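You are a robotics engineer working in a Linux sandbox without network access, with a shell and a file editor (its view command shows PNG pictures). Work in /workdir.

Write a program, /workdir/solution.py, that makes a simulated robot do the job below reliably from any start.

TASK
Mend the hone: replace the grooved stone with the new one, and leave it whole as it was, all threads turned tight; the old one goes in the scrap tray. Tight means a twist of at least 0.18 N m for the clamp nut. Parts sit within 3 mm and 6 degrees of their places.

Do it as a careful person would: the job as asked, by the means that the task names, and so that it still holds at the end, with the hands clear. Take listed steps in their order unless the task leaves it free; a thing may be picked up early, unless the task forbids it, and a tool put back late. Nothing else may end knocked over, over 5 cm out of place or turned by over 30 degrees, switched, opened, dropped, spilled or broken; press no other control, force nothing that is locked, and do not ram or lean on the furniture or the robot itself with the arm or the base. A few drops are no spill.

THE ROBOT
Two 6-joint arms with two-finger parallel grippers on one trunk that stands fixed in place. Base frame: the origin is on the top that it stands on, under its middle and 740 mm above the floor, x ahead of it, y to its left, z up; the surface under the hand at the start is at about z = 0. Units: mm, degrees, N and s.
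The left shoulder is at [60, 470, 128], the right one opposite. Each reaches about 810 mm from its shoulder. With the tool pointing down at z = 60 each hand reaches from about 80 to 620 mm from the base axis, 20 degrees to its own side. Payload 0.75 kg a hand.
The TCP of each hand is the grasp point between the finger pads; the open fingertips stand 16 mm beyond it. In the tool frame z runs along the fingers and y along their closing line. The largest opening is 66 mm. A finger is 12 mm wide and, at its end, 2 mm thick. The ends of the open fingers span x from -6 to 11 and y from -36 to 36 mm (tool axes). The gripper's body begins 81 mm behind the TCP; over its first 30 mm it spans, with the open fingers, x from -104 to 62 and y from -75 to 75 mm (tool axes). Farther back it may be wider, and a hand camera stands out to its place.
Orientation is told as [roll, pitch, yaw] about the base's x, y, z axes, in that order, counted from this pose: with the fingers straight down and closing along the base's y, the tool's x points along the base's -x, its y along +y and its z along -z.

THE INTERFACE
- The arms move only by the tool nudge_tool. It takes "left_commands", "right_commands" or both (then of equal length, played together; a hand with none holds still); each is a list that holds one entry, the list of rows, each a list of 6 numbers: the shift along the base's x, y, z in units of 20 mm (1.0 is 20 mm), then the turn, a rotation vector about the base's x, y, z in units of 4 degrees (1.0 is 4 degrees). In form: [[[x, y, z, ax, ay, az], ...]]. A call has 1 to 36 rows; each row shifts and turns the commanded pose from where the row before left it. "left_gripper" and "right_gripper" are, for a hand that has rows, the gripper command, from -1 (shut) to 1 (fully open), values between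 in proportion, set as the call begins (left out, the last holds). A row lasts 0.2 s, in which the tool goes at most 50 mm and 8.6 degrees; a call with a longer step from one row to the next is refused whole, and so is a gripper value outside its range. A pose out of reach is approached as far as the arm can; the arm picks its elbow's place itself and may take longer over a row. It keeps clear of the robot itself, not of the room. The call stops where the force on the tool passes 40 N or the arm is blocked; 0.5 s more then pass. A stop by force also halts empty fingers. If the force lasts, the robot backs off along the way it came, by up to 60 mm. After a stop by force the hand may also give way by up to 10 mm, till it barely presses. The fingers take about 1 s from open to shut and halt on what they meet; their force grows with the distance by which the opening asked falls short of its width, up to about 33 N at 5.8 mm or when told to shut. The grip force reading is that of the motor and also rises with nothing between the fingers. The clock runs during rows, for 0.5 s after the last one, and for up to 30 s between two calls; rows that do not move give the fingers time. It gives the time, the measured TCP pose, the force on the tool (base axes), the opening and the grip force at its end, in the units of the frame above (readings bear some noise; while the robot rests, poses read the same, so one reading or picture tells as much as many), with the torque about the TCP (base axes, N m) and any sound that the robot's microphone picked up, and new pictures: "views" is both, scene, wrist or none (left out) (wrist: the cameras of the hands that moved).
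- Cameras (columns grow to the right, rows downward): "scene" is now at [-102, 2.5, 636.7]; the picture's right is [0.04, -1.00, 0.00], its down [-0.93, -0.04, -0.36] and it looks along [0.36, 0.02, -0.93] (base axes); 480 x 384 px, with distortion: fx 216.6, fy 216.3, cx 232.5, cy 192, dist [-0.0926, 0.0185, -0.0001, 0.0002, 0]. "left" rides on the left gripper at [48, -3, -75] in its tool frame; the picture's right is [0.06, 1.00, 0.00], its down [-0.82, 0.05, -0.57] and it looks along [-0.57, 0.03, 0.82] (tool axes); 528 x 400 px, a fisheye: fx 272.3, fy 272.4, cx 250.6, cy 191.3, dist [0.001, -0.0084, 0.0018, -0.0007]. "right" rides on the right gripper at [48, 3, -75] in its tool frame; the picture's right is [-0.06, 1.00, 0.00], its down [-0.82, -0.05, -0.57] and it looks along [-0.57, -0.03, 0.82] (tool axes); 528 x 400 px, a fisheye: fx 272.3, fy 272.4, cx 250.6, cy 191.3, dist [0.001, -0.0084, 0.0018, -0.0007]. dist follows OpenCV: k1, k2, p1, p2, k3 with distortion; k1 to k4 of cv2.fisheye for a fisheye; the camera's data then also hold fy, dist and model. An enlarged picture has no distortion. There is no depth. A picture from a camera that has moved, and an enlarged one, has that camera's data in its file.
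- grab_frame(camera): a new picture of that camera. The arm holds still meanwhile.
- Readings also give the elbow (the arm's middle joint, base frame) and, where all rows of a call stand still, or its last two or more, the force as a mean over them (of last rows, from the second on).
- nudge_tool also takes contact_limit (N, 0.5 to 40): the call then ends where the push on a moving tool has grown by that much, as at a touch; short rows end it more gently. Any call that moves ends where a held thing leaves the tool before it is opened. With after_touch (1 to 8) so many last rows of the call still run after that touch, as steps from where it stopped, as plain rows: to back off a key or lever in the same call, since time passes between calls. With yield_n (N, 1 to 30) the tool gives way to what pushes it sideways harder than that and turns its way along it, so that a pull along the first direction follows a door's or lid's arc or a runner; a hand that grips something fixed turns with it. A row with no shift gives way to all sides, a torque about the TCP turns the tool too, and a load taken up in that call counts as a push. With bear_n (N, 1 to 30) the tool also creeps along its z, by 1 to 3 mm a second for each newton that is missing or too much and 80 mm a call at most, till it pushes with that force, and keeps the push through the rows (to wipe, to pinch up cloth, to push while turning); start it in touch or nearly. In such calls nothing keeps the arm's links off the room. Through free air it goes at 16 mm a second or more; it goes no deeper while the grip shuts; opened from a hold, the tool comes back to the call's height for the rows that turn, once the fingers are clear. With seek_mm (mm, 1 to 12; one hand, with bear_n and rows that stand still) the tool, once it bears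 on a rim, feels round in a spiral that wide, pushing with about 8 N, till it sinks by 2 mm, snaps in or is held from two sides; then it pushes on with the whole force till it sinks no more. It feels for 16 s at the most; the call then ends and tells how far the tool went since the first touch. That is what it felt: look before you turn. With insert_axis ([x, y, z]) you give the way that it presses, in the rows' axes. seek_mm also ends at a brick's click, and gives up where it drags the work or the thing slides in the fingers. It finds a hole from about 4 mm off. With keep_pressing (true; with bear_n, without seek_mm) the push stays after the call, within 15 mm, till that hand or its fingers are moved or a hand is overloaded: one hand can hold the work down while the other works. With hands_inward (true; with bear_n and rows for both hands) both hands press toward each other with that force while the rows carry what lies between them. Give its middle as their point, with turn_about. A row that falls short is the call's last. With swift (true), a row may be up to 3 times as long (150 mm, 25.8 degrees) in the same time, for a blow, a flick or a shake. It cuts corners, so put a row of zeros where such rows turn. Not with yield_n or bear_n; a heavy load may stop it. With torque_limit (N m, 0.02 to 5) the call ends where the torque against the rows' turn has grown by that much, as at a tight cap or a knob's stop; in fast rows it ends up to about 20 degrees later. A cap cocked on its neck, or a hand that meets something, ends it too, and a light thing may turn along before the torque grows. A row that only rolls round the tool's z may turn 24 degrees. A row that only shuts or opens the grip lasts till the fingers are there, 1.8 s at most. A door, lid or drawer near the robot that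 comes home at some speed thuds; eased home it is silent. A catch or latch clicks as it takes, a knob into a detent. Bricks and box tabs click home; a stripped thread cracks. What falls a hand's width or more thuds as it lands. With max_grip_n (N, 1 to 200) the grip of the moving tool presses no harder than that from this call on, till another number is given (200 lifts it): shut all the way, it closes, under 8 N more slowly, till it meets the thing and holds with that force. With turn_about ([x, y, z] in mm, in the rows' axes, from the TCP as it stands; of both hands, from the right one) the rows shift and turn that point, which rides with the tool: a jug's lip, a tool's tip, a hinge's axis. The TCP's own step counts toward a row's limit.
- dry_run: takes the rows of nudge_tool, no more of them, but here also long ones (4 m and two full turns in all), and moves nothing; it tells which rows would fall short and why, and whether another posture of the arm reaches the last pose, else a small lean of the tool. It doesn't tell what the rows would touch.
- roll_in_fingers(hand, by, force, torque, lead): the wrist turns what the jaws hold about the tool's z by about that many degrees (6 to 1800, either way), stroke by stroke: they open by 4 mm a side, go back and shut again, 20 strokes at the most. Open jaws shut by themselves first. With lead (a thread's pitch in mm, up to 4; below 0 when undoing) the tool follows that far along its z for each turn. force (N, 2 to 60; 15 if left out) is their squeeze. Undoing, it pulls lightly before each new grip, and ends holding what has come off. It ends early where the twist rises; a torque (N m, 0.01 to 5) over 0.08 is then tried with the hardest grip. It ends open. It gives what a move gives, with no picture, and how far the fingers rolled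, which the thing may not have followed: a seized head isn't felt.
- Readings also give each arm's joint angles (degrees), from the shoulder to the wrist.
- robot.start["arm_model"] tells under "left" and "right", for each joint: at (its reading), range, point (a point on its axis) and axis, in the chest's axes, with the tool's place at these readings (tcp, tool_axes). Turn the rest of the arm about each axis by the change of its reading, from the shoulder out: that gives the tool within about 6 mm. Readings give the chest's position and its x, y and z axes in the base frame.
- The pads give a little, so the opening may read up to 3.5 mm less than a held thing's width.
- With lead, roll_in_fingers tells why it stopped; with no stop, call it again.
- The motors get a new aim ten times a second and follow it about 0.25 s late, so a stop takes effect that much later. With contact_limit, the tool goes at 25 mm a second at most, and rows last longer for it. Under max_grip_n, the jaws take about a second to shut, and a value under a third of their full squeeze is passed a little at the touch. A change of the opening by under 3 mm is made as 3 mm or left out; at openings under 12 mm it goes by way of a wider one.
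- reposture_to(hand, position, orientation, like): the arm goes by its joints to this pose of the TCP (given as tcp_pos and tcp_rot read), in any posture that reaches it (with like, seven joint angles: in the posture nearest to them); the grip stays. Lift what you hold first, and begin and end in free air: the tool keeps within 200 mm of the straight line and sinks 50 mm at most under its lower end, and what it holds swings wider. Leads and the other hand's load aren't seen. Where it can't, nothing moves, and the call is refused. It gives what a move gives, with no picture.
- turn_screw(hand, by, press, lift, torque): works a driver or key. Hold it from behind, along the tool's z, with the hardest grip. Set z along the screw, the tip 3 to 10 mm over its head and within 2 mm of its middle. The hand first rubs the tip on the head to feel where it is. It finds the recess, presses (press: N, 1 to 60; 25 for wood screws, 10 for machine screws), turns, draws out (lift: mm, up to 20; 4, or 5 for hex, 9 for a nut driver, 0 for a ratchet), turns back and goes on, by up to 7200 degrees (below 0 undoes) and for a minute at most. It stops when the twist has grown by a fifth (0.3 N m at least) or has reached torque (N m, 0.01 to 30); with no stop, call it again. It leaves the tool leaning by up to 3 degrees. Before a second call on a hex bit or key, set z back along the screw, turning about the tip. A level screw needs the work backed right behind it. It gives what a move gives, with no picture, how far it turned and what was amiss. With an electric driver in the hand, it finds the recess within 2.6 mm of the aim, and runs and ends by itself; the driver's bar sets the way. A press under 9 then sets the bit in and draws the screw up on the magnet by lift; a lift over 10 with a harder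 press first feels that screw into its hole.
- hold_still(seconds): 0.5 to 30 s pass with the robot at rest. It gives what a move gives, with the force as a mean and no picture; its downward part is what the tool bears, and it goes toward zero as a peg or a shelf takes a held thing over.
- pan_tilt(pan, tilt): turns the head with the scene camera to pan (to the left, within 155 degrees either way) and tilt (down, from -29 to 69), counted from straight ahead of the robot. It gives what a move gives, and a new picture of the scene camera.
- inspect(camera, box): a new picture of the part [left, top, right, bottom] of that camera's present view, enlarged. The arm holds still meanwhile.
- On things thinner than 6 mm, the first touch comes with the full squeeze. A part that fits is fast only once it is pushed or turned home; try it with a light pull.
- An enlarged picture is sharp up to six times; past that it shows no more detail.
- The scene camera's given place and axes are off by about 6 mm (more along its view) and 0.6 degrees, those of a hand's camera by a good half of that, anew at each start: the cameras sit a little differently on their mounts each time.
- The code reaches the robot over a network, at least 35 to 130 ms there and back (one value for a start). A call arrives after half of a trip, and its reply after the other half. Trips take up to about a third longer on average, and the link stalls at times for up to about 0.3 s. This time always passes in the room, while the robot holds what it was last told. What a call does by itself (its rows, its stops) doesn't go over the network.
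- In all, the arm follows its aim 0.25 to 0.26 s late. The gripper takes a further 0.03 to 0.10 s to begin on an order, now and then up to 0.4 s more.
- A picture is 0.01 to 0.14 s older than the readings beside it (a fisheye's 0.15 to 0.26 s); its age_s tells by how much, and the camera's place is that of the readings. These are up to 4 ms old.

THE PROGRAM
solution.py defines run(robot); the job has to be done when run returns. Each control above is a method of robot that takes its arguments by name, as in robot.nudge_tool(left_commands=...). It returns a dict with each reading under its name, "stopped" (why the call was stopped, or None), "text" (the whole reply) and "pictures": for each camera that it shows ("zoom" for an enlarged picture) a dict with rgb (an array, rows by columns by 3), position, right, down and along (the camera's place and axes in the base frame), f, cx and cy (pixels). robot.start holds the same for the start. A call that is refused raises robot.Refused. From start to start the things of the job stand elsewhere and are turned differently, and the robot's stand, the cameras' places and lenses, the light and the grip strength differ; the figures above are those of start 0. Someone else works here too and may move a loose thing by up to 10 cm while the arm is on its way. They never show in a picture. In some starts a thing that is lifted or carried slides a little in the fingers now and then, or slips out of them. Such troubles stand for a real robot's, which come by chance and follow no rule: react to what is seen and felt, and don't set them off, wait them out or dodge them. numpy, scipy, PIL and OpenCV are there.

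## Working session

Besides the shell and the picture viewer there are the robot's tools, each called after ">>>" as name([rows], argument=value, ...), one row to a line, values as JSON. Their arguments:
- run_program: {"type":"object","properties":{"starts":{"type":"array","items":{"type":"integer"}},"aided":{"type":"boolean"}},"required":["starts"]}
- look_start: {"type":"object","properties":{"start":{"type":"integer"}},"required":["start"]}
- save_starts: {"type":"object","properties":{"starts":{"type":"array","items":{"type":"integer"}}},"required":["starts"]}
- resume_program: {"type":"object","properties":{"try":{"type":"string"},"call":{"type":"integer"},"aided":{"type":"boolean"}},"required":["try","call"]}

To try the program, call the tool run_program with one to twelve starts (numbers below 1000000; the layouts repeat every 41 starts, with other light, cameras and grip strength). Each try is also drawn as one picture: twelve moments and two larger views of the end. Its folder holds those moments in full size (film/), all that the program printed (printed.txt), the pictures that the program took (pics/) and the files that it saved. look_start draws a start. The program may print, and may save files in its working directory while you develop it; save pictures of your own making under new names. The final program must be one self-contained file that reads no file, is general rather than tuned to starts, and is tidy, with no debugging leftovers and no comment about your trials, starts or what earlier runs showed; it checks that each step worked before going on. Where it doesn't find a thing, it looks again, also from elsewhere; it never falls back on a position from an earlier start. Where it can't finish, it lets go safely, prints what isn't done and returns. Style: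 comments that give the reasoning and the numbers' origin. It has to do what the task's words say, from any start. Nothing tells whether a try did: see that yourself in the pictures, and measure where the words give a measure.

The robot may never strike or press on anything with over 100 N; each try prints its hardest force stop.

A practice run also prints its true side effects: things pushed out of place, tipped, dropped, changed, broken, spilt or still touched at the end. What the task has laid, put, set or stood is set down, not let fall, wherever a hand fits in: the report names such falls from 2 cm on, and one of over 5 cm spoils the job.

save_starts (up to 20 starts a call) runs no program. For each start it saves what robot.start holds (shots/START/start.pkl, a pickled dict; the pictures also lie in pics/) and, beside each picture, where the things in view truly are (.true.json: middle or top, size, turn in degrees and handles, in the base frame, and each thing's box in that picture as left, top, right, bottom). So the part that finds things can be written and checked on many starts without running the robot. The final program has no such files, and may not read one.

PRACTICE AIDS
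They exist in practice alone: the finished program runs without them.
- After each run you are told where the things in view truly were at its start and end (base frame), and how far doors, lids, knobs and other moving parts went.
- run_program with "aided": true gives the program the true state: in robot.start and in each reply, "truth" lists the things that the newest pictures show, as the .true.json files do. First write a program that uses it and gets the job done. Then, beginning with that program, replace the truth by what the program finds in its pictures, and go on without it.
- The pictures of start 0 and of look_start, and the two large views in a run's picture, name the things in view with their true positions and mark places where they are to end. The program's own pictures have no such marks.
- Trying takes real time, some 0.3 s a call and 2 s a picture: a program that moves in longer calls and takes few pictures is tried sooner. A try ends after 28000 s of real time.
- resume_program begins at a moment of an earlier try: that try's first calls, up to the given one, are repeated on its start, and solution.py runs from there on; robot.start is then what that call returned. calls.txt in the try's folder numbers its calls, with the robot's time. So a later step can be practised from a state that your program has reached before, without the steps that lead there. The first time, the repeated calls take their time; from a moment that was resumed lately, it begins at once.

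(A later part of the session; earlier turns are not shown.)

View /workdir/pics/m0.png

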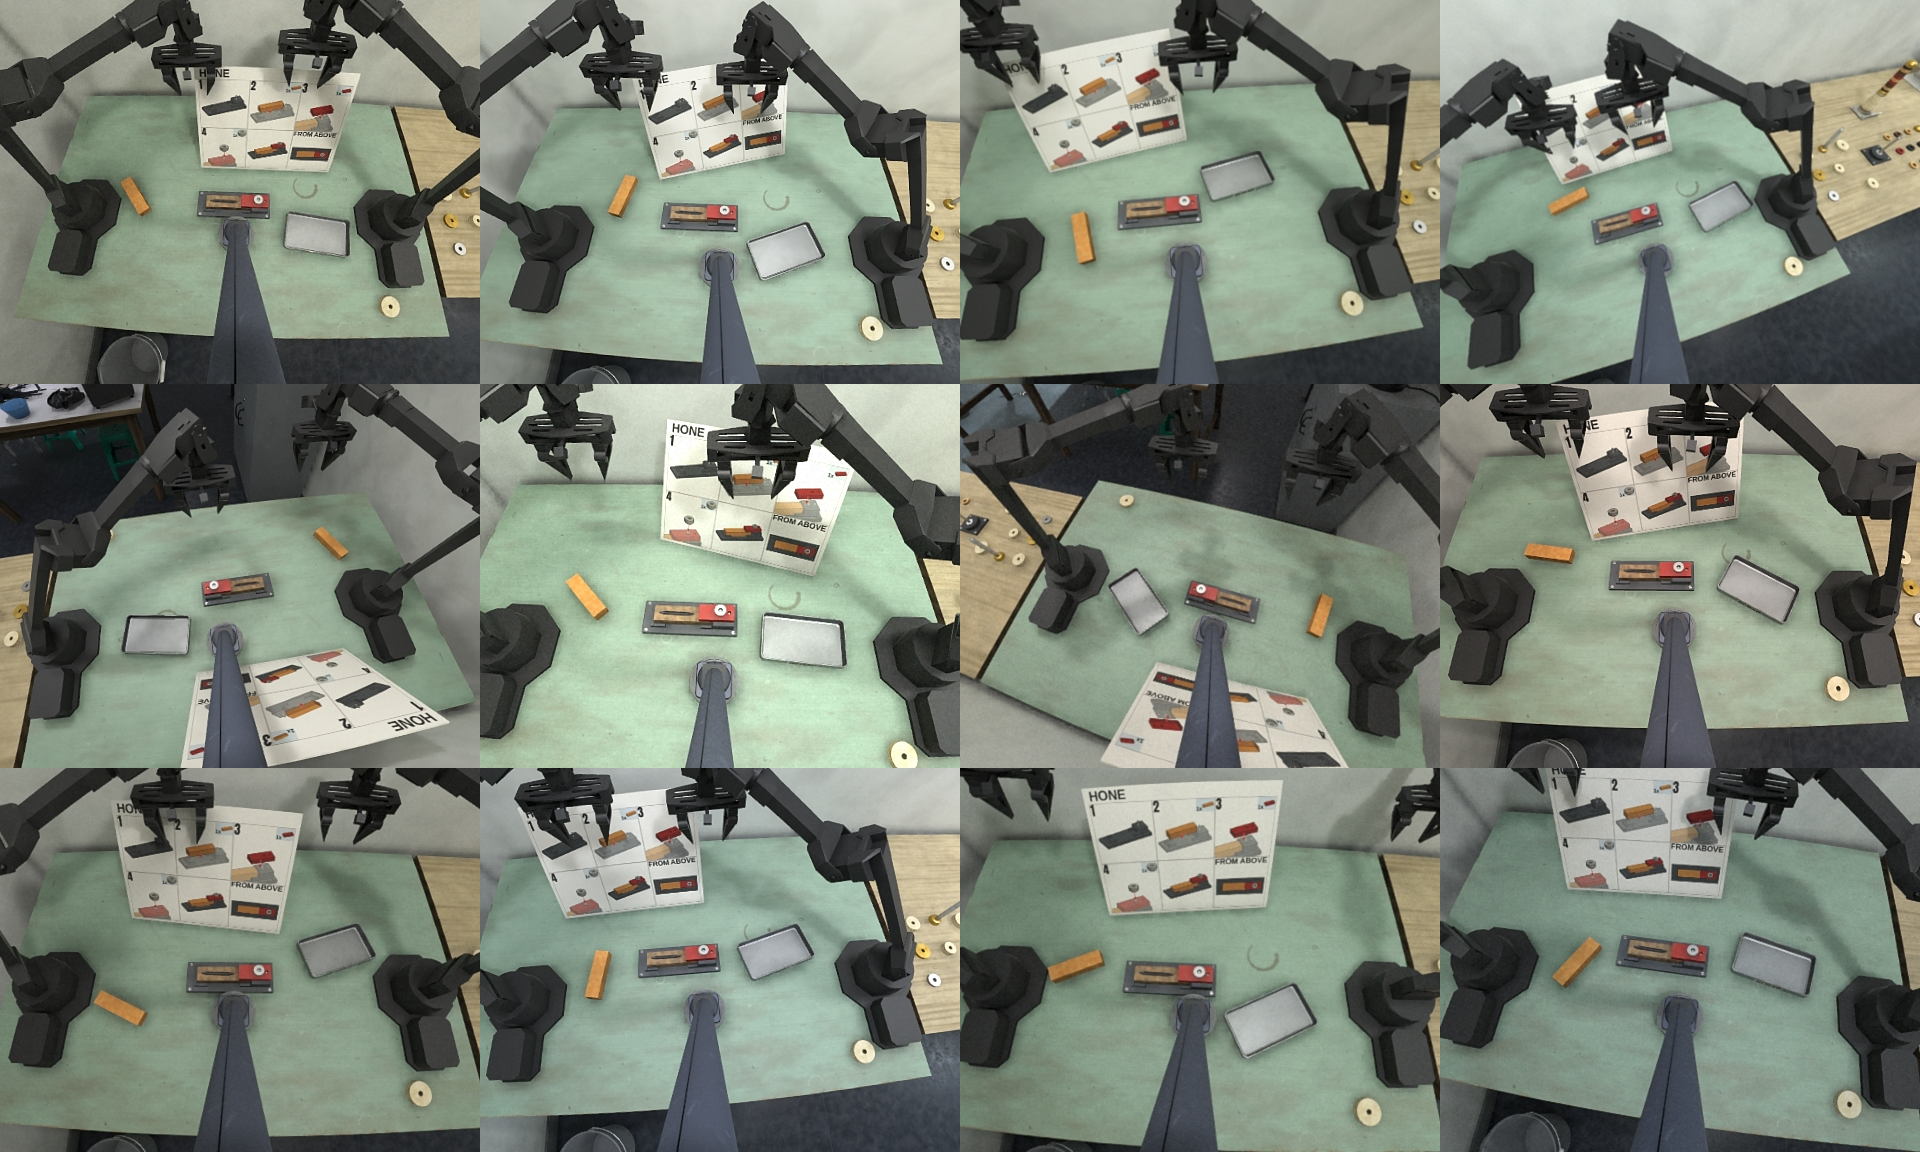

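```bash
cd /workdir; cat > solution.py <<'E'
import numpy as np
def run(robot):
    print(robot.start.get('truth'))
    r=robot.inspect(camera='scene',box=[160,185,260,240])
    print({k:v for k,v in r['pictures']['zoom'].items() if k!='rgb'}, r['pictures']['zoom']['rgb'].shape)
    print(r['text'])
    robot.inspect(camera='scene',box=[120,10,330,150])
    robot.inspect(camera='scene',box=[120,30,230,150])
    robot.inspect(camera='scene',box=[220,30,330,150])
    robot.inspect(camera='scene',box=[205,190,265,235])
E
```

```text
(no output)
```

>>> run_program(starts=[10], aided=true)

```text
start 10: the program ran to its end; ended at 0 s after 5 calls; force stops 0; side effects: none; picture: runs/005_start10/film.png
truly, at the start (base frame, mm): new stone middle [112.0, 291.0, 13.0], turned 114.0 degrees; stone clamp middle [95.0, -1.0, 45.0], turned -90.0 degrees; clamp nut middle [95.0, -9.0, 59.0], turned -90.0 degrees; grooved stone middle [95.0, 75.0, 25.0], turned -90.0 degrees; tray top [6.0, -175.0, 4.0], turned -64.0 degrees; middling rawhide disc middle [155.0, -650.0, 7.0], turned -90.0 degrees; honing leaflet middle [381.0, 36.0, 133.0], turned -84.0 degrees; wide brass plate middle [65.0, -650.0, 4.0], turned -90.0 degrees
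truly, at the end (base frame, mm): new stone middle [112.0, 291.0, 13.0], turned 114.0 degrees; stone clamp middle [95.0, -1.0, 45.0], turned -90.0 degrees; clamp nut middle [95.0, -9.0, 59.0], turned -90.0 degrees; grooved stone middle [95.0, 75.0, 25.0], turned -90.0 degrees; tray top [6.0, -175.0, 4.0], turned -64.0 degrees; middling rawhide disc middle [155.0, -650.0, 7.0], turned -90.0 degrees; honing leaflet middle [381.0, 36.0, 133.0], turned -84.0 degrees; wide brass plate middle [65.0, -650.0, 4.0], turned -90.0 degrees
[{'name': 'new stone', 'centre': [112.0, 291.0, 13.0], 'size': [130.0, 36.0, 26.0], 'yaw': 114.0, 'tilt': 0, 'foot_top_z': [0.0, 26.0]}, {'name': 'stone clamp', 'centre': [95.0, -1.0, 45.0], 'size': [78.0, 36.0, 14.0], 'yaw': -90.0, 'tilt': 0, 'foot_top_z': [38.0, 52.0]}, {'name': 'clamp nut', 'centre': [95.0, -9.0, 59.0], 'size': [26.0, 26.0, 14.0], 'yaw': -90.0, 'tilt': 0, 'foot_top_z': [52.0, 66.0]}, {'name': 'grooved stone', 'centre': [95.0, 75.0, 25.0], 'size': [130.0, 36.0, 26.0], 'yaw': -90.0, 'tilt': 0, 'foot_top_z': [12.0, 38.0]}, {'name': 'tray', 'top': [6.0, -175.0, 4.0], 'size': [184.0, 104.0], 'yaw': -64.0}, {'name': 'middling rawhide disc', 'centre': [155.0, -650.0, 7.0], 'size': [50.0, 50.0, 14.0], 'yaw': -90.0, 'tilt': 0, 'foot_top_z': [0.0, 14.0]}, {'name': 'honing leaflet', 'centre': [381.0, 36.0, 133.0], 'size': [420.0, 193.0, 265.0], 'yaw': -84.0, 'tilt': 0, 'foot_top_z': [0.0, 265.0]}, {'name': 'wide brass plate', 'centre': [65.0, -650.0, 4.0], 'size': [48.0, 48.0, 8.0], 'yaw': -90.0, 'tilt': 0, 'foot_top_z': [0.0, 8.0]}]
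{'position': array([-102. ,    2.7,  636.7]), 'right': array([ 0.0467, -0.9989,  0.    ]), 'down': array([-0.931 , -0.0435, -0.3624]), 'along': array([ 0.362 ,  0.0169, -0.932 ]), 'f': 1320.1, 'cx': 348.4, 'cy': 93.3, 'age_s': 0.078} (384, 480, 3)
4.76 times; it has an f, cx and cy of its own
```

```bash
cd /workdir; ls runs/005_start10 runs/005_start10/pics; cat runs/005_start10/calls.txt; cat > mont.py <<'E'
import sys
from PIL import Image
def mont(fs,out,cols=2,scale=1.0):
    ims=[Image.open(f).convert('RGB') for f in fs]
    w=max(i.width for i in ims);h=max(i.height for i in ims)
    w=int(w*scale);h=int(h*scale)
    rows=(len(ims)+cols-1)//cols
    W=Image.new('RGB',(w*cols,h*rows))
    for k,i in enumerate(ims):
        if scale!=1: i=i.resize((int(i.width*scale),int(i.height*scale)),Image.LANCZOS)
        W.paste(i,(w*(k%cols),h*(k//cols)))
    W.save(out)
if __name__=='__main__':
    mont(sys.argv[4:],sys.argv[1],int(sys.argv[2]),float(sys.argv[3]))
E
python3 mont.py pics/m.png 2 1.4 runs/005_start10/pics/00[1345]*zoom*.png
```

```text
runs/005_start10:
calls.txt
film
film.png
pics
printed.txt
solution.py

runs/005_start10/pics:
000_left.json
000_left.png
000_right.json
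000_right.png
000_scene.json
000_scene.png
001_zoom.json
001_zoom.png
002_zoom.json
002_zoom.png
003_zoom.json
003_zoom.png
004_zoom.json
004_zoom.png
005_zoom.json
005_zoom.png
1 0.1 s inspect
2 0.2 s inspect
3 0.2 s inspect
4 0.4 s inspect
5 0.5 s inspect
```

View /workdir/pics/m.png

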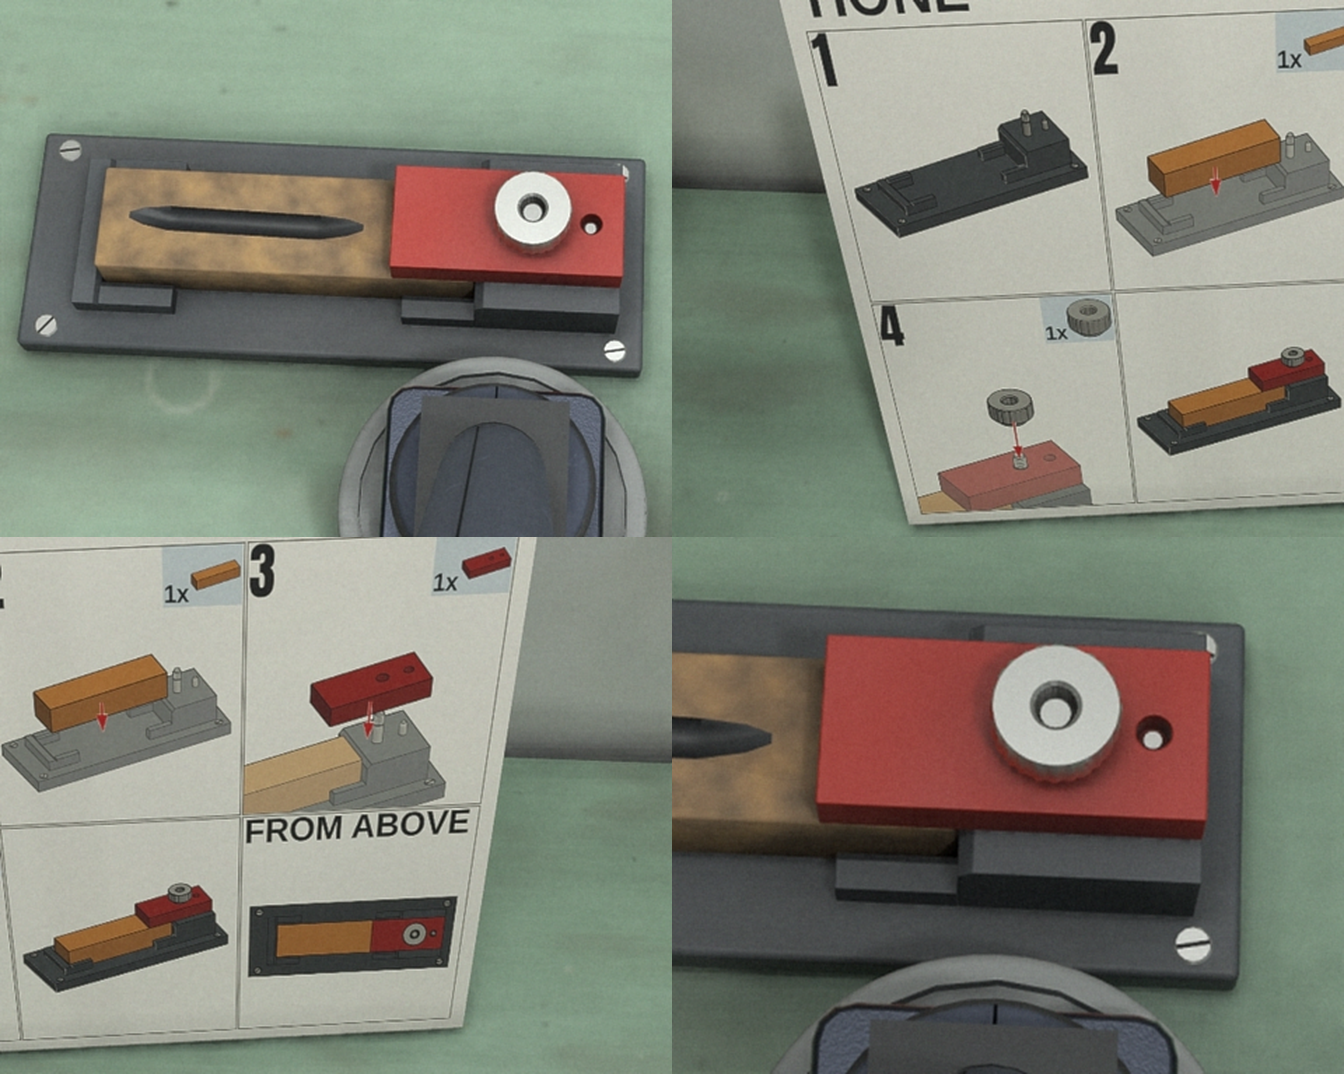

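```bash
cd /workdir; mkdir -p dev; cat > dev/base.py <<'E'
import numpy as np, cv2, pickle, os, sys
from scipy.spatial.transform import Rotation as Rot
np.set_printoptions(precision=1,suppress=True,linewidth=150)
R0=np.diag([-1.,1,-1])
def rpy(a): return Rot.from_euler('xyz',a,degrees=True).as_matrix()@R0
def to_rpy(R): return Rot.from_matrix(R@R0).as_euler('xyz',degrees=True)
def rv(R): return Rot.from_matrix(R).as_rotvec(degrees=True)
def rm(v): return Rot.from_rotvec(v,degrees=True).as_matrix()
class Bot:
    def __init__(s,robot):
        s.r=robot; s.last=robot.start; s.log=[]
    def pose(s,h): return np.array(s.last[h+'_tcp_pos'],float),rpy(s.last[h+'_tcp_rot'])
    def call(s,name,**k):
        r=getattr(s.r,name)(**k)
        if 'left_tcp_pos' in r: s.last=r
        return r
    def rows(s,dp,dr,step=30,astep=7):
        n=int(max(1,np.ceil(np.linalg.norm(dp)/step),np.ceil(np.linalg.norm(dr)/astep)))
        return [list(np.r_[np.array(dp)/20/n,np.array(dr)/4/n])]*n
    def rel(s,h,dp,dr=(0,0,0),step=30,astep=7,grip=None,pad=0,**k):
        rows=s.rows(dp,dr,step,astep)+[[0]*6]*pad
        if grip is not None: k[h+'_gripper']=grip
        for i in range(0,len(rows),36):
            r=s.call('nudge_tool',**{h+'_commands':[rows[i:i+36]]},**k)
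            if r['stopped']: print('STOP',r['stopped']);break
        return r
    def go(s,h,p,R,**k):
        p0,Q=s.pose(h)
        return s.rel(h,np.array(p)-p0,rv(R@Q.T),**k)
    def dry(s,h,p,R):
        p0,Q=s.pose(h)
        return s.r.dry_run(**{h+'_commands':[[list(np.r_[(np.array(p)-p0)/20,rv(R@Q.T)/4])]]})
    def show(s,h,tag=''):
        l=s.last
        print(tag,'t',l['t'],l[h+'_tcp_pos'],l[h+'_tcp_rot'],'F',l[h+'_ft_force'],'T',l[h+'_torque'],'w',l[h+'_gripper_width'],l[h+'_gripper_force'])
    def truth(s,name,r=None):
        r=r or s.r.grab_frame(camera='scene')
        for t in r['truth']:
            if t['name']==name: return t
    def snap(s,cam,tag,box=None):
        r=s.r.grab_frame(camera=cam) if box is None else s.r.inspect(camera=cam,box=box)
        p=list(r['pictures'].values())[0]
        s.log.append((tag,cam,p,{k:v for k,v in s.last.items() if k not in('pictures','text','arm_model')},r.get('truth')))
        pickle.dump(s.log,open('log.pkl','wb'))
        return r
E
cat > exp.py <<'E'
def run(robot):
    print(os.getcwd(), os.path.exists('/workdir/dev/base.py'))
    b=Bot(robot); h='right'
    nut=np.array([t for t in robot.start['truth'] if t['name']=='clamp nut'][0]['centre'])
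    b.go(h,[200,-200,280],rpy([0,0,45])); b.show(h,'a')
    b.go(h,[200,-100,200],rpy([0,0,90])); b.show(h,'b')
    b.rel(h,[0,0,0],pad=3); b.show(h,'still')
    for yaw in [-90,-60,-30,0,30,60,90,120,150,180,210,240]:
        p0,Q=b.pose(h)
        r=robot.dry_run(right_commands=[[[0,0,0,0,0,(yaw-90)/4],list(np.r_[(nut+[0,0,70]-p0)/20,0,0,0]),[0,0,-3.5,0,0,0]]])
        print(yaw,r['text'])
    print(r.keys())
    for d in [1,1,1,1,-1,-1,-1,-1,.5,.5,.5,.5,.5]:
        b.rel(h,[d,0,0]);b.show(h,d)
    for d in [1,1,1,1,-1,-1,-1,-1,-1]:
        b.rel(h,[0,0,d]);b.show(h,d)
    r=b.go(h,nut+[25,0,70],rpy([0,0,90])); b.show(h,'c'); print(r['text'])
    b.snap('right','a'); b.snap('scene','a'); r=b.snap('right','z',[150,50,380,250])
    print({k:v for k,v in r['pictures']['zoom'].items() if k!='rgb'}, r['pictures']['zoom']['rgb'].shape,r['text'])
    b.go('left',[200,250,180],rpy([0,0,-90]));b.go('left',[120,250,150],rpy([-70,0,0])@rm([0,0,180]))
    b.snap('left','l')
E
cat dev/base.py exp.py > solution.py
```

```text
(no output)
```

>>> run_program(starts=[10], aided=true)

```text
start 10: the program ran to its end; ended at 34 s after 44 calls; force stops 0; side effects: none; picture: runs/006_start10/film.png
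truly, at the start (base frame, mm): new stone middle [112.0, 291.0, 13.0], turned 114.0 degrees; stone clamp middle [95.0, -1.0, 45.0], turned -90.0 degrees; clamp nut middle [95.0, -9.0, 59.0], turned -90.0 degrees; grooved stone middle [95.0, 75.0, 25.0], turned -90.0 degrees; tray top [6.0, -175.0, 4.0], turned -64.0 degrees; middling rawhide disc middle [155.0, -650.0, 7.0], turned -90.0 degrees; honing leaflet middle [381.0, 36.0, 133.0], turned -84.0 degrees; wide brass plate middle [65.0, -650.0, 4.0], turned -90.0 degrees
truly, at the end (base frame, mm): new stone middle [112.0, 291.0, 13.0], turned 114.0 degrees; stone clamp middle [95.0, -1.0, 45.0], turned -90.0 degrees; clamp nut middle [95.0, -9.0, 59.0], turned -90.0 degrees; grooved stone middle [95.0, 75.0, 25.0], turned -90.0 degrees; tray top [6.0, -175.0, 4.0], turned -64.0 degrees; scrap tray middle [6.0, -175.0, 13.0], turned -64.0 degrees; honing leaflet middle [381.0, 36.0, 133.0], turned -84.0 degrees
 0.0] T [-0.06, 0.02, 0.01] w 66.1 0.2
0.5 t 15.6 [199.0, -98.7, 199.6] [0.5, 0.0, 89.9] F [0.8, 0.3, -0.1] T [-0.04, -0.02, 0.01] w 66.1 0.0
0.5 t 16.4 [199.0, -98.7, 199.6] [0.5, 0.0, 89.9] F [-1.3, -1.4, -0.2] T [-0.07, -0.02, 0.01] w 66.1 0.0
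0.5 t 17.2 [199.0, -98.6, 199.6] [0.5, 0.0, 90.0] F [-0.1, -1.5, -0.5] T [-0.06, -0.04, 0.02] w 66.1 0.1
0.5 t 18.0 [199.1, -98.6, 199.6] [0.5, 0.0, 90.0] F [-0.8, -1.2, -0.6] T [-0.02, -0.02, -0.03] w 66.1 0.1
1 t 18.9 [199.1, -98.5, 199.7] [0.5, 0.0, 90.0] F [-0.1, -1.4, -1.1] T [0.07, -0.01, 0.01] w 66.1 0.1
1 t 19.7 [200.0, -98.7, 200.9] [0.5, 0.0, 89.9] F [-1.4, -3.2, -1.7] T [0.1, -0.03, -0.02] w 66.1 0.0
1 t 20.4 [199.9, -99.1, 201.2] [0.6, 0.1, 89.9] F [-1.3, -3.2, -1.6] T [0.09, -0.08, 0.01] w 66.1 0.1
1 t 21.3 [199.8, -99.1, 201.5] [0.6, 0.1, 89.9] F [-1.7, -2.9, -1.3] T [0.09, -0.05, 0.01] w 66.1 0.0
-1 t 22.1 [199.8, -99.1, 201.6] [0.6, 0.1, 89.9] F [-2.0, -1.4, -0.2] T [0.04, -0.04, 0.0] w 66.1 0.2
-1 t 22.9 [199.9, -99.0, 201.6] [0.6, 0.1, 89.9] F [-1.0, -1.6, 0.8] T [-0.08, 0.01, -0.01] w 66.1 0.0
-1 t 23.7 [199.9, -99.0, 201.6] [0.6, 0.1, 89.9] F [-0.3, -0.1, -0.1] T [-0.05, 0.01, -0.01] w 66.1 0.0
-1 t 24.5 [200.5, -98.0, 201.7] [0.5, -0.2, 89.9] F [0.3, 0.5, 0.1] T [-0.08, 0.0, -0.02] w 66.1 0.1
-1 t 25.3 [200.7, -97.8, 200.7] [0.4, -0.3, 89.9] F [-0.7, 0.8, 1.1] T [-0.07, 0.05, 0.0] w 66.1 0.0
c t 26.9 [120.4, -12.9, 125.0] [0.3, 0.7, 90.5] F [-0.2, -3.4, -0.5] T [-0.07, 0.0, -0.02] w 66.1 0.1
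t: 26.9
left_tcp_pos: [287.5, 303.8, 316.5]
left_tcp_rot: [0.4, 0.6, -0.1]
left_ft_force: [0.8, -0.4, 0.3]
left_torque: [0.01, 0.0, -0.01]
left_gripper_width: 66.1
left_gripper_force: 0.0
left_joint angles: [36.1, -12.0, 0.0, 86.1, 0.1, 106.7, 36.0]
left_elbow: [57.2, 473.0, 433.9]
right_tcp_pos: [120.4, -12.9, 125.0]
right_tcp_rot: [0.3, 0.7, 90.5]
right_ft_force: [-0.2, -3.4, -0.5]
right_torque: [-0.07, 0.0, -0.02]
right_gripper_width: 66.1
right_gripper_force: 0.1
right_joint angles: [82.4, 22.4, 0.0, 78.7, 0.2, 79.7, -8.2]
right_elbow: [82.1, -302.0, 383.1]
right joints allow a turn about the tool's z of: [180.0, -160.0]
chest position: [-0.1, 0.2, 128.0]
chest axes: [[1.0, 0.0, 0.0], [0.0, 1.0, 0.0], [0.0, 0.0, 1.0]]
head pan, tilt: [2.7, 68.8]
{'position': array([119. , -60.6, 200. ]), 'right': array([-1. ,  0.1,  0. ]), 'down': array([0. , 0.8, 0.6]), 'along': array([ 0. ,  0.6, -0.8]), 'f': 526.2, 'cx': 225.8, 'cy': 366.2, 'age_s': 0.241} (528, 528, 3) 1.93 times; it has an f, cx and cy of its own
```

```bash
cd /workdir; head -32 runs/006_start10/printed.txt | cut -c1-330; ls runs/006_start10 runs/006_start10/pics; python3 mont.py pics/m.png 2 1.2 $(ls runs/006_start10/pics/*.png | tail -4)
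```

```text
/workdir/runs/006_start10 True
a t 3.0 [201.8, -202.3, 279.5] [-0.3, 0.0, 44.8] F [-0.7, -1.8, -1.6] T [-0.03, -0.01, -0.01] w 66.1 0.0
b t 5.0 [199.5, -101.9, 198.8] [0.6, 0.3, 89.6] F [-1.3, -3.0, -1.7] T [-0.13, 0.03, 0.03] w 66.1 0.1
still t 6.4 [199.5, -100.9, 199.1] [0.6, 0.2, 89.7] F [-1.3, -3.3, -0.1] T [-0.11, -0.04, 0.02] w 66.1 0.0
-90 every row is in reach
-60 every row is in reach
-30 every row is in reach
0 every row is in reach
30 every row is in reach
60 every row is in reach
90 every row is in reach
120 every row is in reach
150 every row is in reach
180 right hand would fall short: row 3 (row 3: the arm would meet the robot's body; short by 22.0 mm and 0.0 degrees; no clear posture reaches the last pose from here; it does with the tool turned by [-11.0, 11.0, 0.0] degrees about the base axes)
210 every row is in reach
240 every row is in reach
dict_keys(['stopped', 'text', 'every row is in reach', 'truth', 'pictures'])
1 t 8.4 [199.6, -100.4, 199.1] [0.6, 0.2, 89.7] F [-1.0, -3.1, -1.4] T [-0.07, -0.05, 0.03] w 66.1 0.0
1 t 9.2 [199.7, -100.3, 198.6] [0.6, 0.2, 89.9] F [-1.9, -2.9, -1.1] T [-0.06, -0.01, -0.01] w 66.1 0.0
1 t 10.0 [199.8, -100.2, 198.7] [0.6, 0.2, 89.9] F [-0.9, -1.9, -1.4] T [-0.01, 0.0, 0.01] w 66.1 0.0
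1 t 10.8 [200.6, -99.8, 199.3] [0.6, 0.1, 89.9] F [-0.6, -3.6, -2.1] T [-0.04, -0.02, 0.0] w 66.1 0.1
-1 t 11.6 [200.6, -99.7, 199.4] [0.5, 0.1, 89.9] F [-0.8, -1.5, -0.4] T [-0.06, 0.01, -0.02] w 66.1 0.0
-1 t 12.4 [200.7, -99.6, 199.5] [0.5, 0.1, 89.9] F [-1.1, -1.6, 0.0] T [-0.04, 0.03, 0.01] w 66.1 0.2
-1 t 13.2 [200.4, -99.4, 199.5] [0.5, 0.1, 89.8] F [-0.6, -1.3, 0.0] T [-0.05, -0.04, 0.02] w 66.1 0.0
-1 t 14.0 [199.0, -98.8, 199.6] [0.5, 0.1, 89.9] F [0.2, -0.4, 0.3] T [-0.06, 0.0, -0.03] w 66.1 0.0
0.5 t 14.8 [199.0, -98.8, 199.6] [0.5, 0.0, 89.9] F [0.2, -0.7, 0.0] T [-0.06, 0.02, 0.01] w 66.1 0.2
0.5 t 15.6 [199.0, -98.7, 199.6] [0.5, 0.0, 89.9] F [0.8, 0.3, -0.1] T [-0.04, -0.02, 0.01] w 66.1 0.0
0.5 t 16.4 [199.0, -98.7, 199.6] [0.5, 0.0, 89.9] F [-1.3, -1.4, -0.2] T [-0.07, -0.02, 0.01] w 66.1 0.0
0.5 t 17.2 [199.0, -98.6, 199.6] [0.5, 0.0, 90.0] F [-0.1, -1.5, -0.5] T [-0.06, -0.04, 0.02] w 66.1 0.1
0.5 t 18.0 [199.1, -98.6, 199.6] [0.5, 0.0, 90.0] F [-0.8, -1.2, -0.6] T [-0.02, -0.02, -0.03] w 66.1 0.1
1 t 18.9 [199.1, -98.5, 199.7] [0.5, 0.0, 90.0] F [-0.1, -1.4, -1.1] T [0.07, -0.01, 0.01] w 66.1 0.1
1 t 19.7 [200.0, -98.7, 200.9] [0.5, 0.0, 89.9] F [-1.4, -3.2, -1.7] T [0.1, -0.03, -0.02] w 66.1 0.0
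runs/006_start10:
calls.txt
film
film.png
log.pkl
pics
printed.txt
solution.py

runs/006_start10/pics:
000_left.json
000_left.png
000_right.json
000_right.png
000_scene.json
000_scene.png
043_right.json
043_right.png
044_scene.json
044_scene.png
045_zoom.json
045_zoom.png
049_left.json
049_left.png
```

View /workdir/pics/m.png

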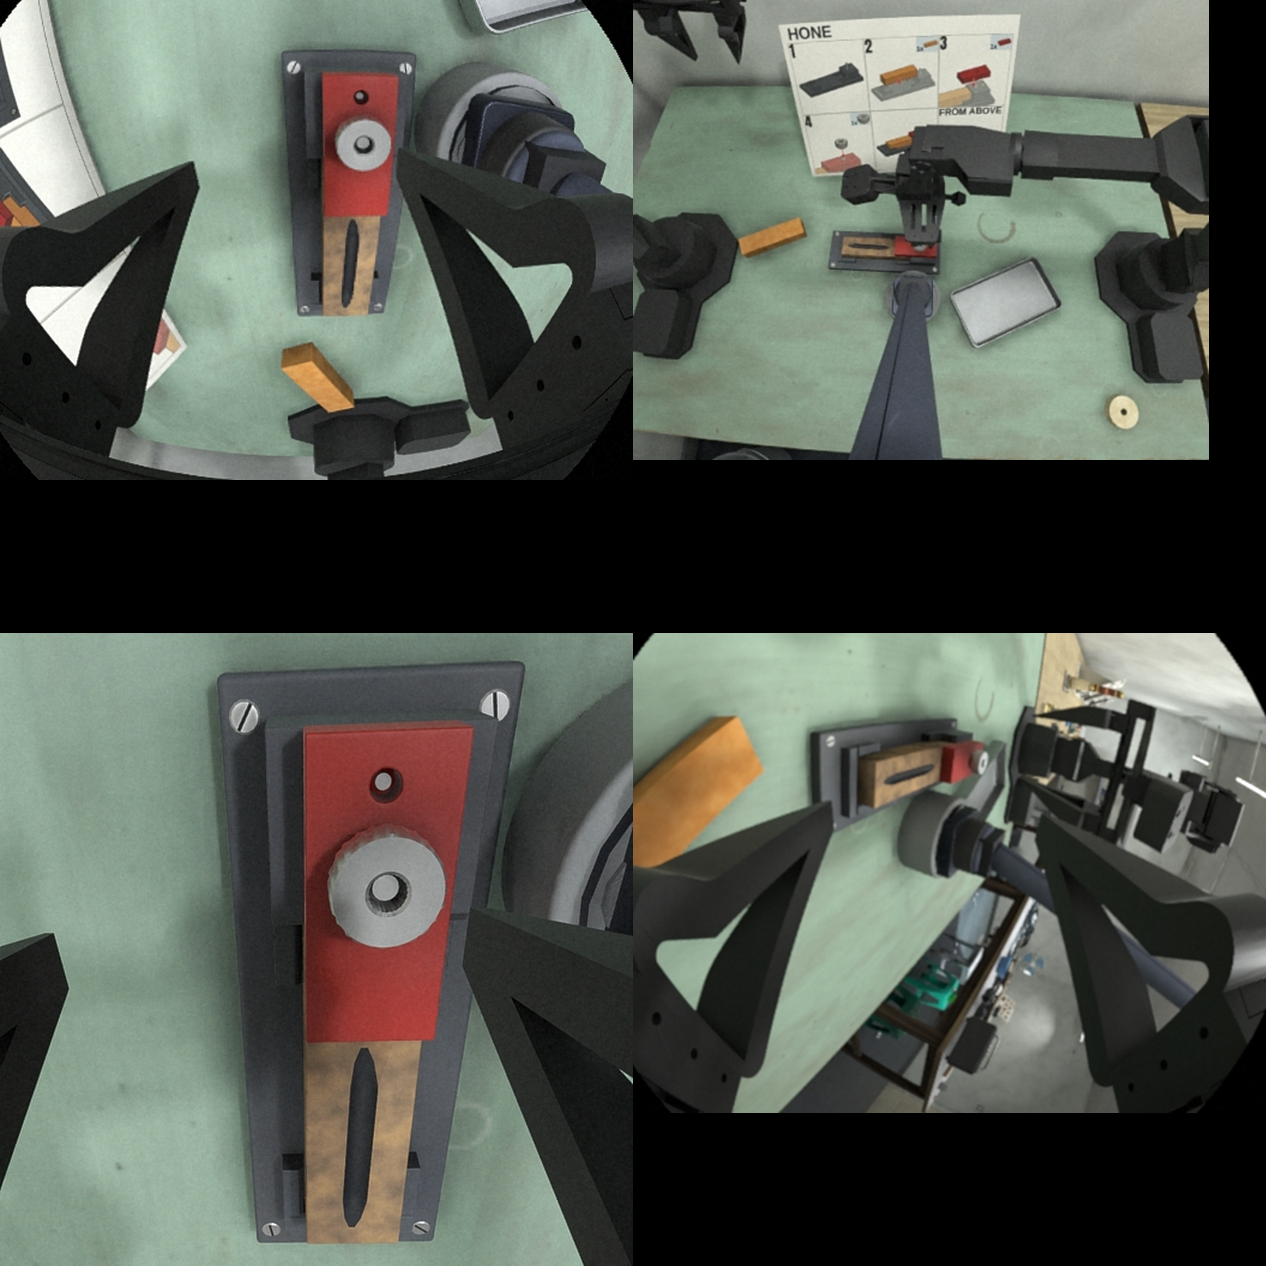

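```bash
cd /workdir; cat >> dev/base.py <<'E'
def settle(b,h,p,R,tol=0.7,atol=0.4,n=6):
    p=np.array(p,float)
    for i in range(n):
        p0,Q=b.pose(h); e=p-p0; a=rv(R@Q.T)
        if np.linalg.norm(e)<tol and np.linalg.norm(a)<atol: break
        b.rel(h,e,a)
E
cat > exp.py <<'E'
import sys; sys.path.insert(0,'/workdir/dev')
from base import *
def run(robot):
    b=Bot(robot); h='right'
    nut=np.array([t for t in robot.start['truth'] if t['name']=='clamp nut'][0]['centre'])
    b.snap('scene','s',[170,185,270,250])
    b.go(h,[200,-200,280],rpy([0,0,45]))
    def at(d,a,z=True):
        b.go(h,nut+d,rpy(a)); settle(b,h,nut+d,rpy(a),1.5,1,2); b.show(h)
        b.snap(h,'f')
        if z: b.snap(h,'z',[120,0,400,280])
    at([0,0,120],[0,0,90])
    at([0,0,80],[0,0,90]); at([0,0,50],[0,0,90],0); at([0,0,30],[0,0,90])
    at([0,0,50],[0,0,90],0);at([0,0,80],[0,0,90],0)
    at([10,0,80],[0,0,90],0);at([0,0,80],[0,0,90],0);at([-10,0,80],[0,0,90],0);at([0,0,80],[0,0,90],0)
    at([0,0,80],[0,0,100],0);at([0,0,80],[0,0,90],0);at([0,0,80],[0,0,80],0);at([0,0,80],[0,0,90],0)
    at([0,0,80],[0,0,60],0);at([0,0,80],[0,0,120],0)
    at([0,60,80],[0,0,0]);at([0,60,80],[0,0,170])
    at([20,0,60],[0,20,120])
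    b.go(h,[200,-250,200],rpy([0,0,90]))
    h='left'
    b.go(h,[200,250,280],rpy([0,0,-45]))
    at([0,140,100],[0,0,-90]); at([0,140,50],[0,0,-90]); at([0,84,50],[0,0,-90]);at([0,84,20],[0,0,-90],0)
E
cp exp.py solution.py
```

```text
(no output)
```

>>> run_program(starts=[1], aided=true)

```text
start 1: the program ran to its end; ended at 76 s after 97 calls; force stops 0; side effects: none; picture: runs/007_start1/film.png
truly, at the start (base frame, mm): new stone middle [201.0, 296.0, 13.0], turned -12.0 degrees; stone clamp middle [145.0, -1.0, 45.0], turned -90.0 degrees; clamp nut middle [145.0, -9.0, 59.0], turned -90.0 degrees; grooved stone middle [145.0, 75.0, 25.0], turned -90.0 degrees; tray top [56.0, -178.0, 4.0], turned -70.0 degrees; honing leaflet middle [416.0, 19.0, 133.0], turned -74.0 degrees; scrap tray middle [56.0, -178.0, 13.0], turned -70.0 degrees
truly, at the end (base frame, mm): new stone middle [201.0, 296.0, 13.0], turned -12.0 degrees; stone clamp middle [145.0, -1.0, 45.0], turned -90.0 degrees; clamp nut middle [145.0, -9.0, 59.0], turned -90.0 degrees; grooved stone middle [145.0, 75.0, 25.0], turned -90.0 degrees; tray top [56.0, -178.0, 4.0], turned -70.0 degrees; scrap tray middle [56.0, -178.0, 13.0], turned -70.0 degrees; honing leaflet middle [416.0, 19.0, 133.0], turned -74.0 degrees; largest rawhide disc middle [-135.0, -380.0, 7.0], turned -79.0 degrees; middling rawhide disc middle [205.0, -650.0, 7.0], turned -90.0 degrees
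 t 5.3 [145.4, -8.6, 178.2] [-0.1, -0.2, 90.2] F [0.6, -4.4, -1.1] T [-0.11, 0.02, 0.01] w 66.1 0.0
 t 7.3 [144.0, -9.0, 138.2] [0.0, 0.0, 89.9] F [0.5, 0.4, 1.4] T [-0.12, 0.01, 0.01] w 66.1 0.1
 t 9.9 [145.7, -9.8, 105.7] [0.1, 0.4, 89.9] F [-0.7, -4.9, -1.3] T [0.13, -0.04, -0.04] w 66.1 0.1
 t 12.4 [145.6, -10.9, 85.2] [0.0, 0.4, 89.9] F [-0.4, -0.7, -0.5] T [0.12, 0.01, 0.01] w 66.1 0.0
 t 14.2 [145.1, -8.7, 109.5] [0.1, 0.1, 90.2] F [0.3, 0.7, -0.5] T [0.0, -0.03, 0.01] w 66.1 0.1
 t 15.9 [144.9, -8.8, 139.0] [0.1, 0.1, 89.8] F [0.1, 0.3, -2.7] T [0.11, -0.01, -0.02] w 66.1 0.1
 t 18.4 [154.9, -7.6, 142.5] [-0.1, -0.7, 90.2] F [1.2, 2.5, 0.4] T [-0.12, 0.05, -0.01] w 66.1 0.0
 t 20.9 [145.4, -9.3, 138.3] [-0.1, 0.1, 89.9] F [0.2, 2.3, 0.6] T [0.08, -0.08, 0.0] w 66.1 0.1
 t 23.5 [134.7, -9.4, 140.9] [0.0, -0.3, 90.1] F [0.1, 4.4, -0.4] T [-0.05, -0.03, 0.0] w 66.1 0.0
 t 26.1 [145.0, -8.6, 138.7] [-0.1, 0.3, 90.0] F [-1.1, -4.9, -0.7] T [0.1, 0.0, -0.02] w 66.1 0.1
 t 28.8 [145.1, -9.1, 136.7] [0.0, 0.4, 100.2] F [0.6, 4.4, 0.9] T [-0.1, -0.01, -0.03] w 66.1 0.2
 t 31.5 [146.2, -10.5, 138.4] [-0.1, 0.2, 90.0] F [0.1, 1.9, -1.5] T [0.04, 0.03, -0.01] w 66.1 0.1
 t 32.6 [144.0, -9.8, 138.9] [-0.6, 0.1, 79.8] F [-0.3, 0.2, -2.3] T [0.06, 0.0, -0.03] w 66.1 0.1
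 t 35.3 [145.4, -8.3, 141.4] [0.2, -0.4, 90.1] F [-0.6, 0.5, -0.1] T [0.03, 0.08, -0.02] w 66.1 0.0
 t 38.7 [143.8, -6.8, 140.6] [0.4, -0.5, 59.7] F [1.4, 0.7, 1.8] T [-0.12, 0.02, 0.04] w 66.1 0.0
 t 42.8 [145.5, -7.9, 136.0] [-0.1, 0.6, 120.0] F [0.5, 3.1, 0.8] T [-0.02, 0.01, -0.03] w 66.1 0.2
 t 48.7 [144.7, 51.5, 139.6] [0.2, 0.2, -0.2] F [1.1, 7.8, 1.3] T [-0.07, 0.0, 0.0] w 66.1 0.1
 t 56.1 [144.8, 50.5, 137.5] [0.3, 0.2, 170.2] F [-0.1, 3.5, 0.0] T [-0.01, -0.02, -0.02] w 66.1 0.0
 t 60.5 [164.9, -9.5, 118.6] [0.2, 19.8, 119.8] F [-0.8, 0.1, 0.4] T [-0.14, 0.03, -0.04] w 66.1 0.1
 t 68.9 [144.9, 129.8, 159.2] [0.1, -0.2, -90.1] F [-0.6, 3.5, -1.3] T [-0.08, -0.05, 0.01] w 66.1 0.0
 t 70.9 [144.7, 131.1, 108.8] [0.1, 0.1, -90.0] F [0.1, -0.1, 0.9] T [0.09, 0.02, 0.03] w 66.1 0.1
 t 73.9 [145.6, 74.2, 107.9] [-0.1, 0.1, -90.0] F [-1.2, 1.8, -0.3] T [-0.12, -0.03, -0.03] w 66.1 0.1
 t 75.9 [144.5, 74.6, 78.2] [0.0, -0.1, -90.0] F [-0.4, 0.4, 0.7] T [0.02, 0.01, 0.02] w 66.1 0.1
```

```bash
cd /workdir; cat > dev/v.py <<'E'
import pickle,sys,numpy as np,cv2
def load(run): return pickle.load(open(f'/workdir/runs/{run}/log.pkl','rb'))
def mont(ims,out='/workdir/pics/m.png',cols=3,scale=1.0,labels=None):
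    ims=[cv2.resize(np.ascontiguousarray(i),None,fx=scale,fy=scale,interpolation=cv2.INTER_AREA if scale<1 else cv2.INTER_CUBIC) for i in ims]
    w=max(i.shape[1] for i in ims);h=max(i.shape[0] for i in ims)
    rows=(len(ims)+cols-1)//cols
    W=np.zeros((h*rows,w*cols,3),np.uint8)
    for k,i in enumerate(ims):
        if i.ndim==2: i=np.dstack([i]*3)
        y,x=h*(k//cols),w*(k%cols)
        W[y:y+i.shape[0],x:x+i.shape[1]]=i
        cv2.putText(W,str(labels[k] if labels else k),(x+3,y+14),0,.5,(255,255,0),1)
    cv2.imwrite(out,W[...,::-1])
E
python3 -c "
import sys;sys.path.insert(0,'dev')
from v import *
L=load('007_start1');print([(i,l[0]) for i,l in enumerate(L)])
idx=[0,4,6,7,21,23,25,29,30,31,32,33]
mont([L[i][2]['rgb'] for i in idx],cols=4,scale=.8,labels=idx)"
```

```text
[(0, 's'), (1, 'f'), (2, 'z'), (3, 'f'), (4, 'z'), (5, 'f'), (6, 'f'), (7, 'z'), (8, 'f'), (9, 'f'), (10, 'f'), (11, 'f'), (12, 'f'), (13, 'f'), (14, 'f'), (15, 'f'), (16, 'f'), (17, 'f'), (18, 'f'), (19, 'f'), (20, 'f'), (21, 'z'), (22, 'f'), (23, 'z'), (24, 'f'), (25, 'z'), (26, 'f'), (27, 'z'), (28, 'f'), (29, 'z'), (30, 'f'), (31, 'z'), (32, 'f')]Traceback (most recent call last):
  File "<string>", line 6, in <module>
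    mont([L[i][2]['rgb'] for i in idx],cols=4,scale=.8,labels=idx)
          ~^^^
IndexError: list index out of range
```

View /workdir/pics/m.png

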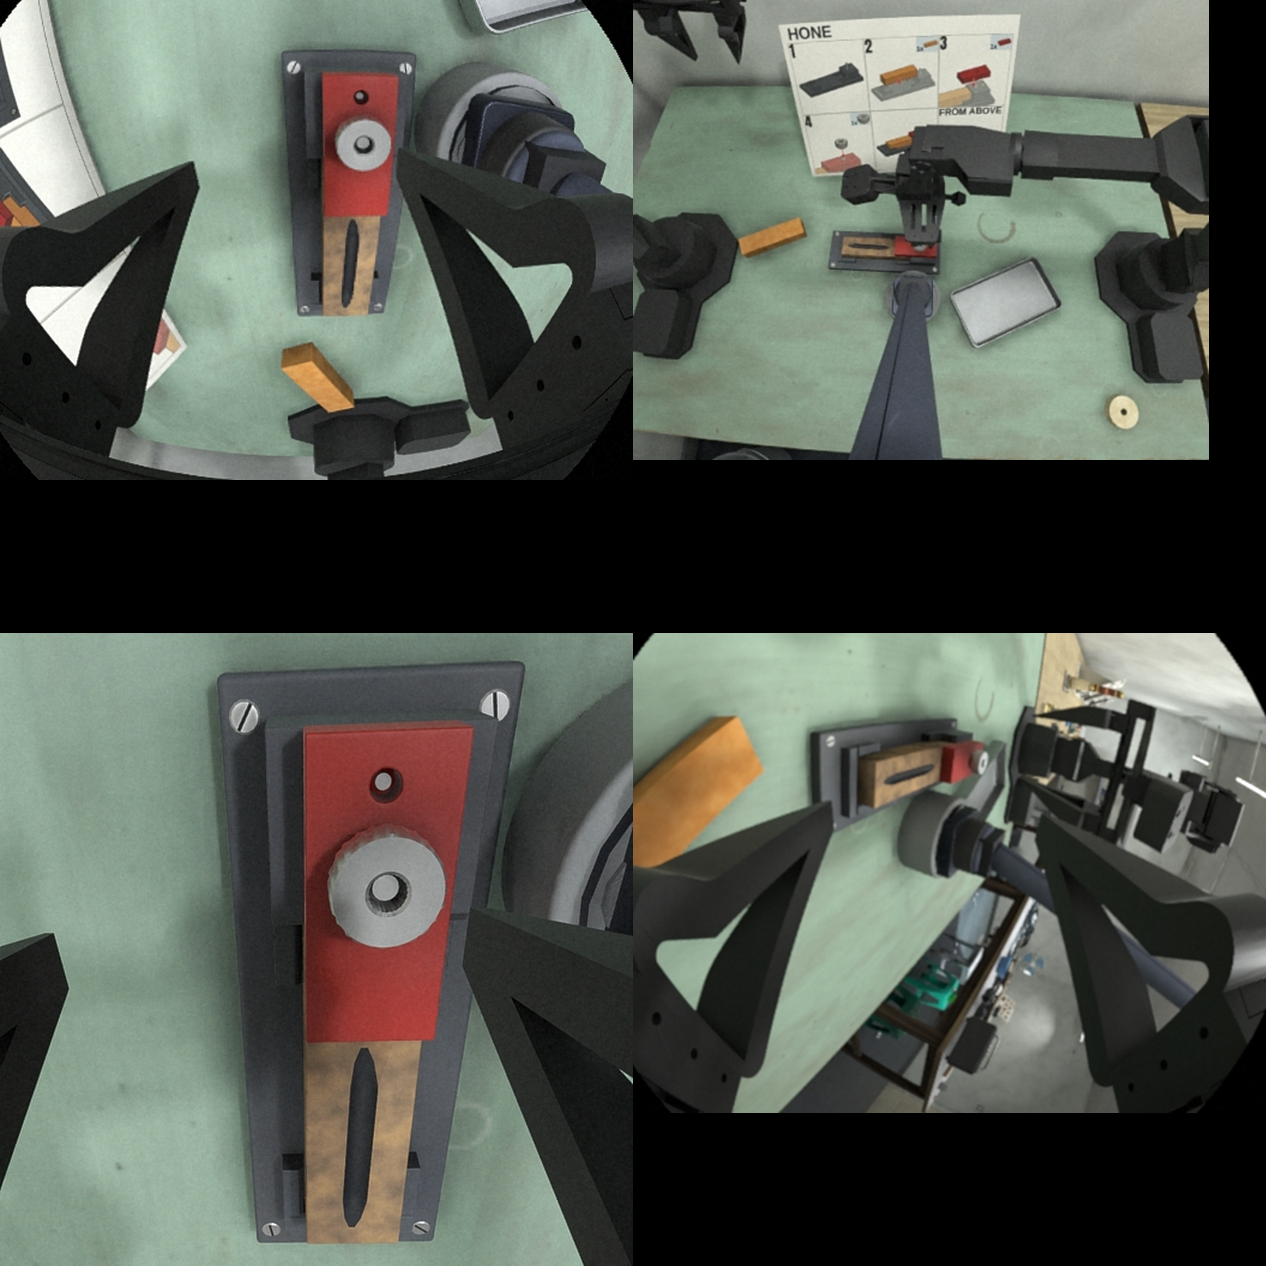

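```bash
cd /workdir; python3 -c "
import sys;sys.path.insert(0,'dev')
from v import *
L=load('007_start1')
idx=[0,4,6,7,21,23,25,28,29,30,31,32]
mont([L[i][2]['rgb'] for i in idx],cols=4,scale=.8,labels=idx)"
```

```text
(no output)
```

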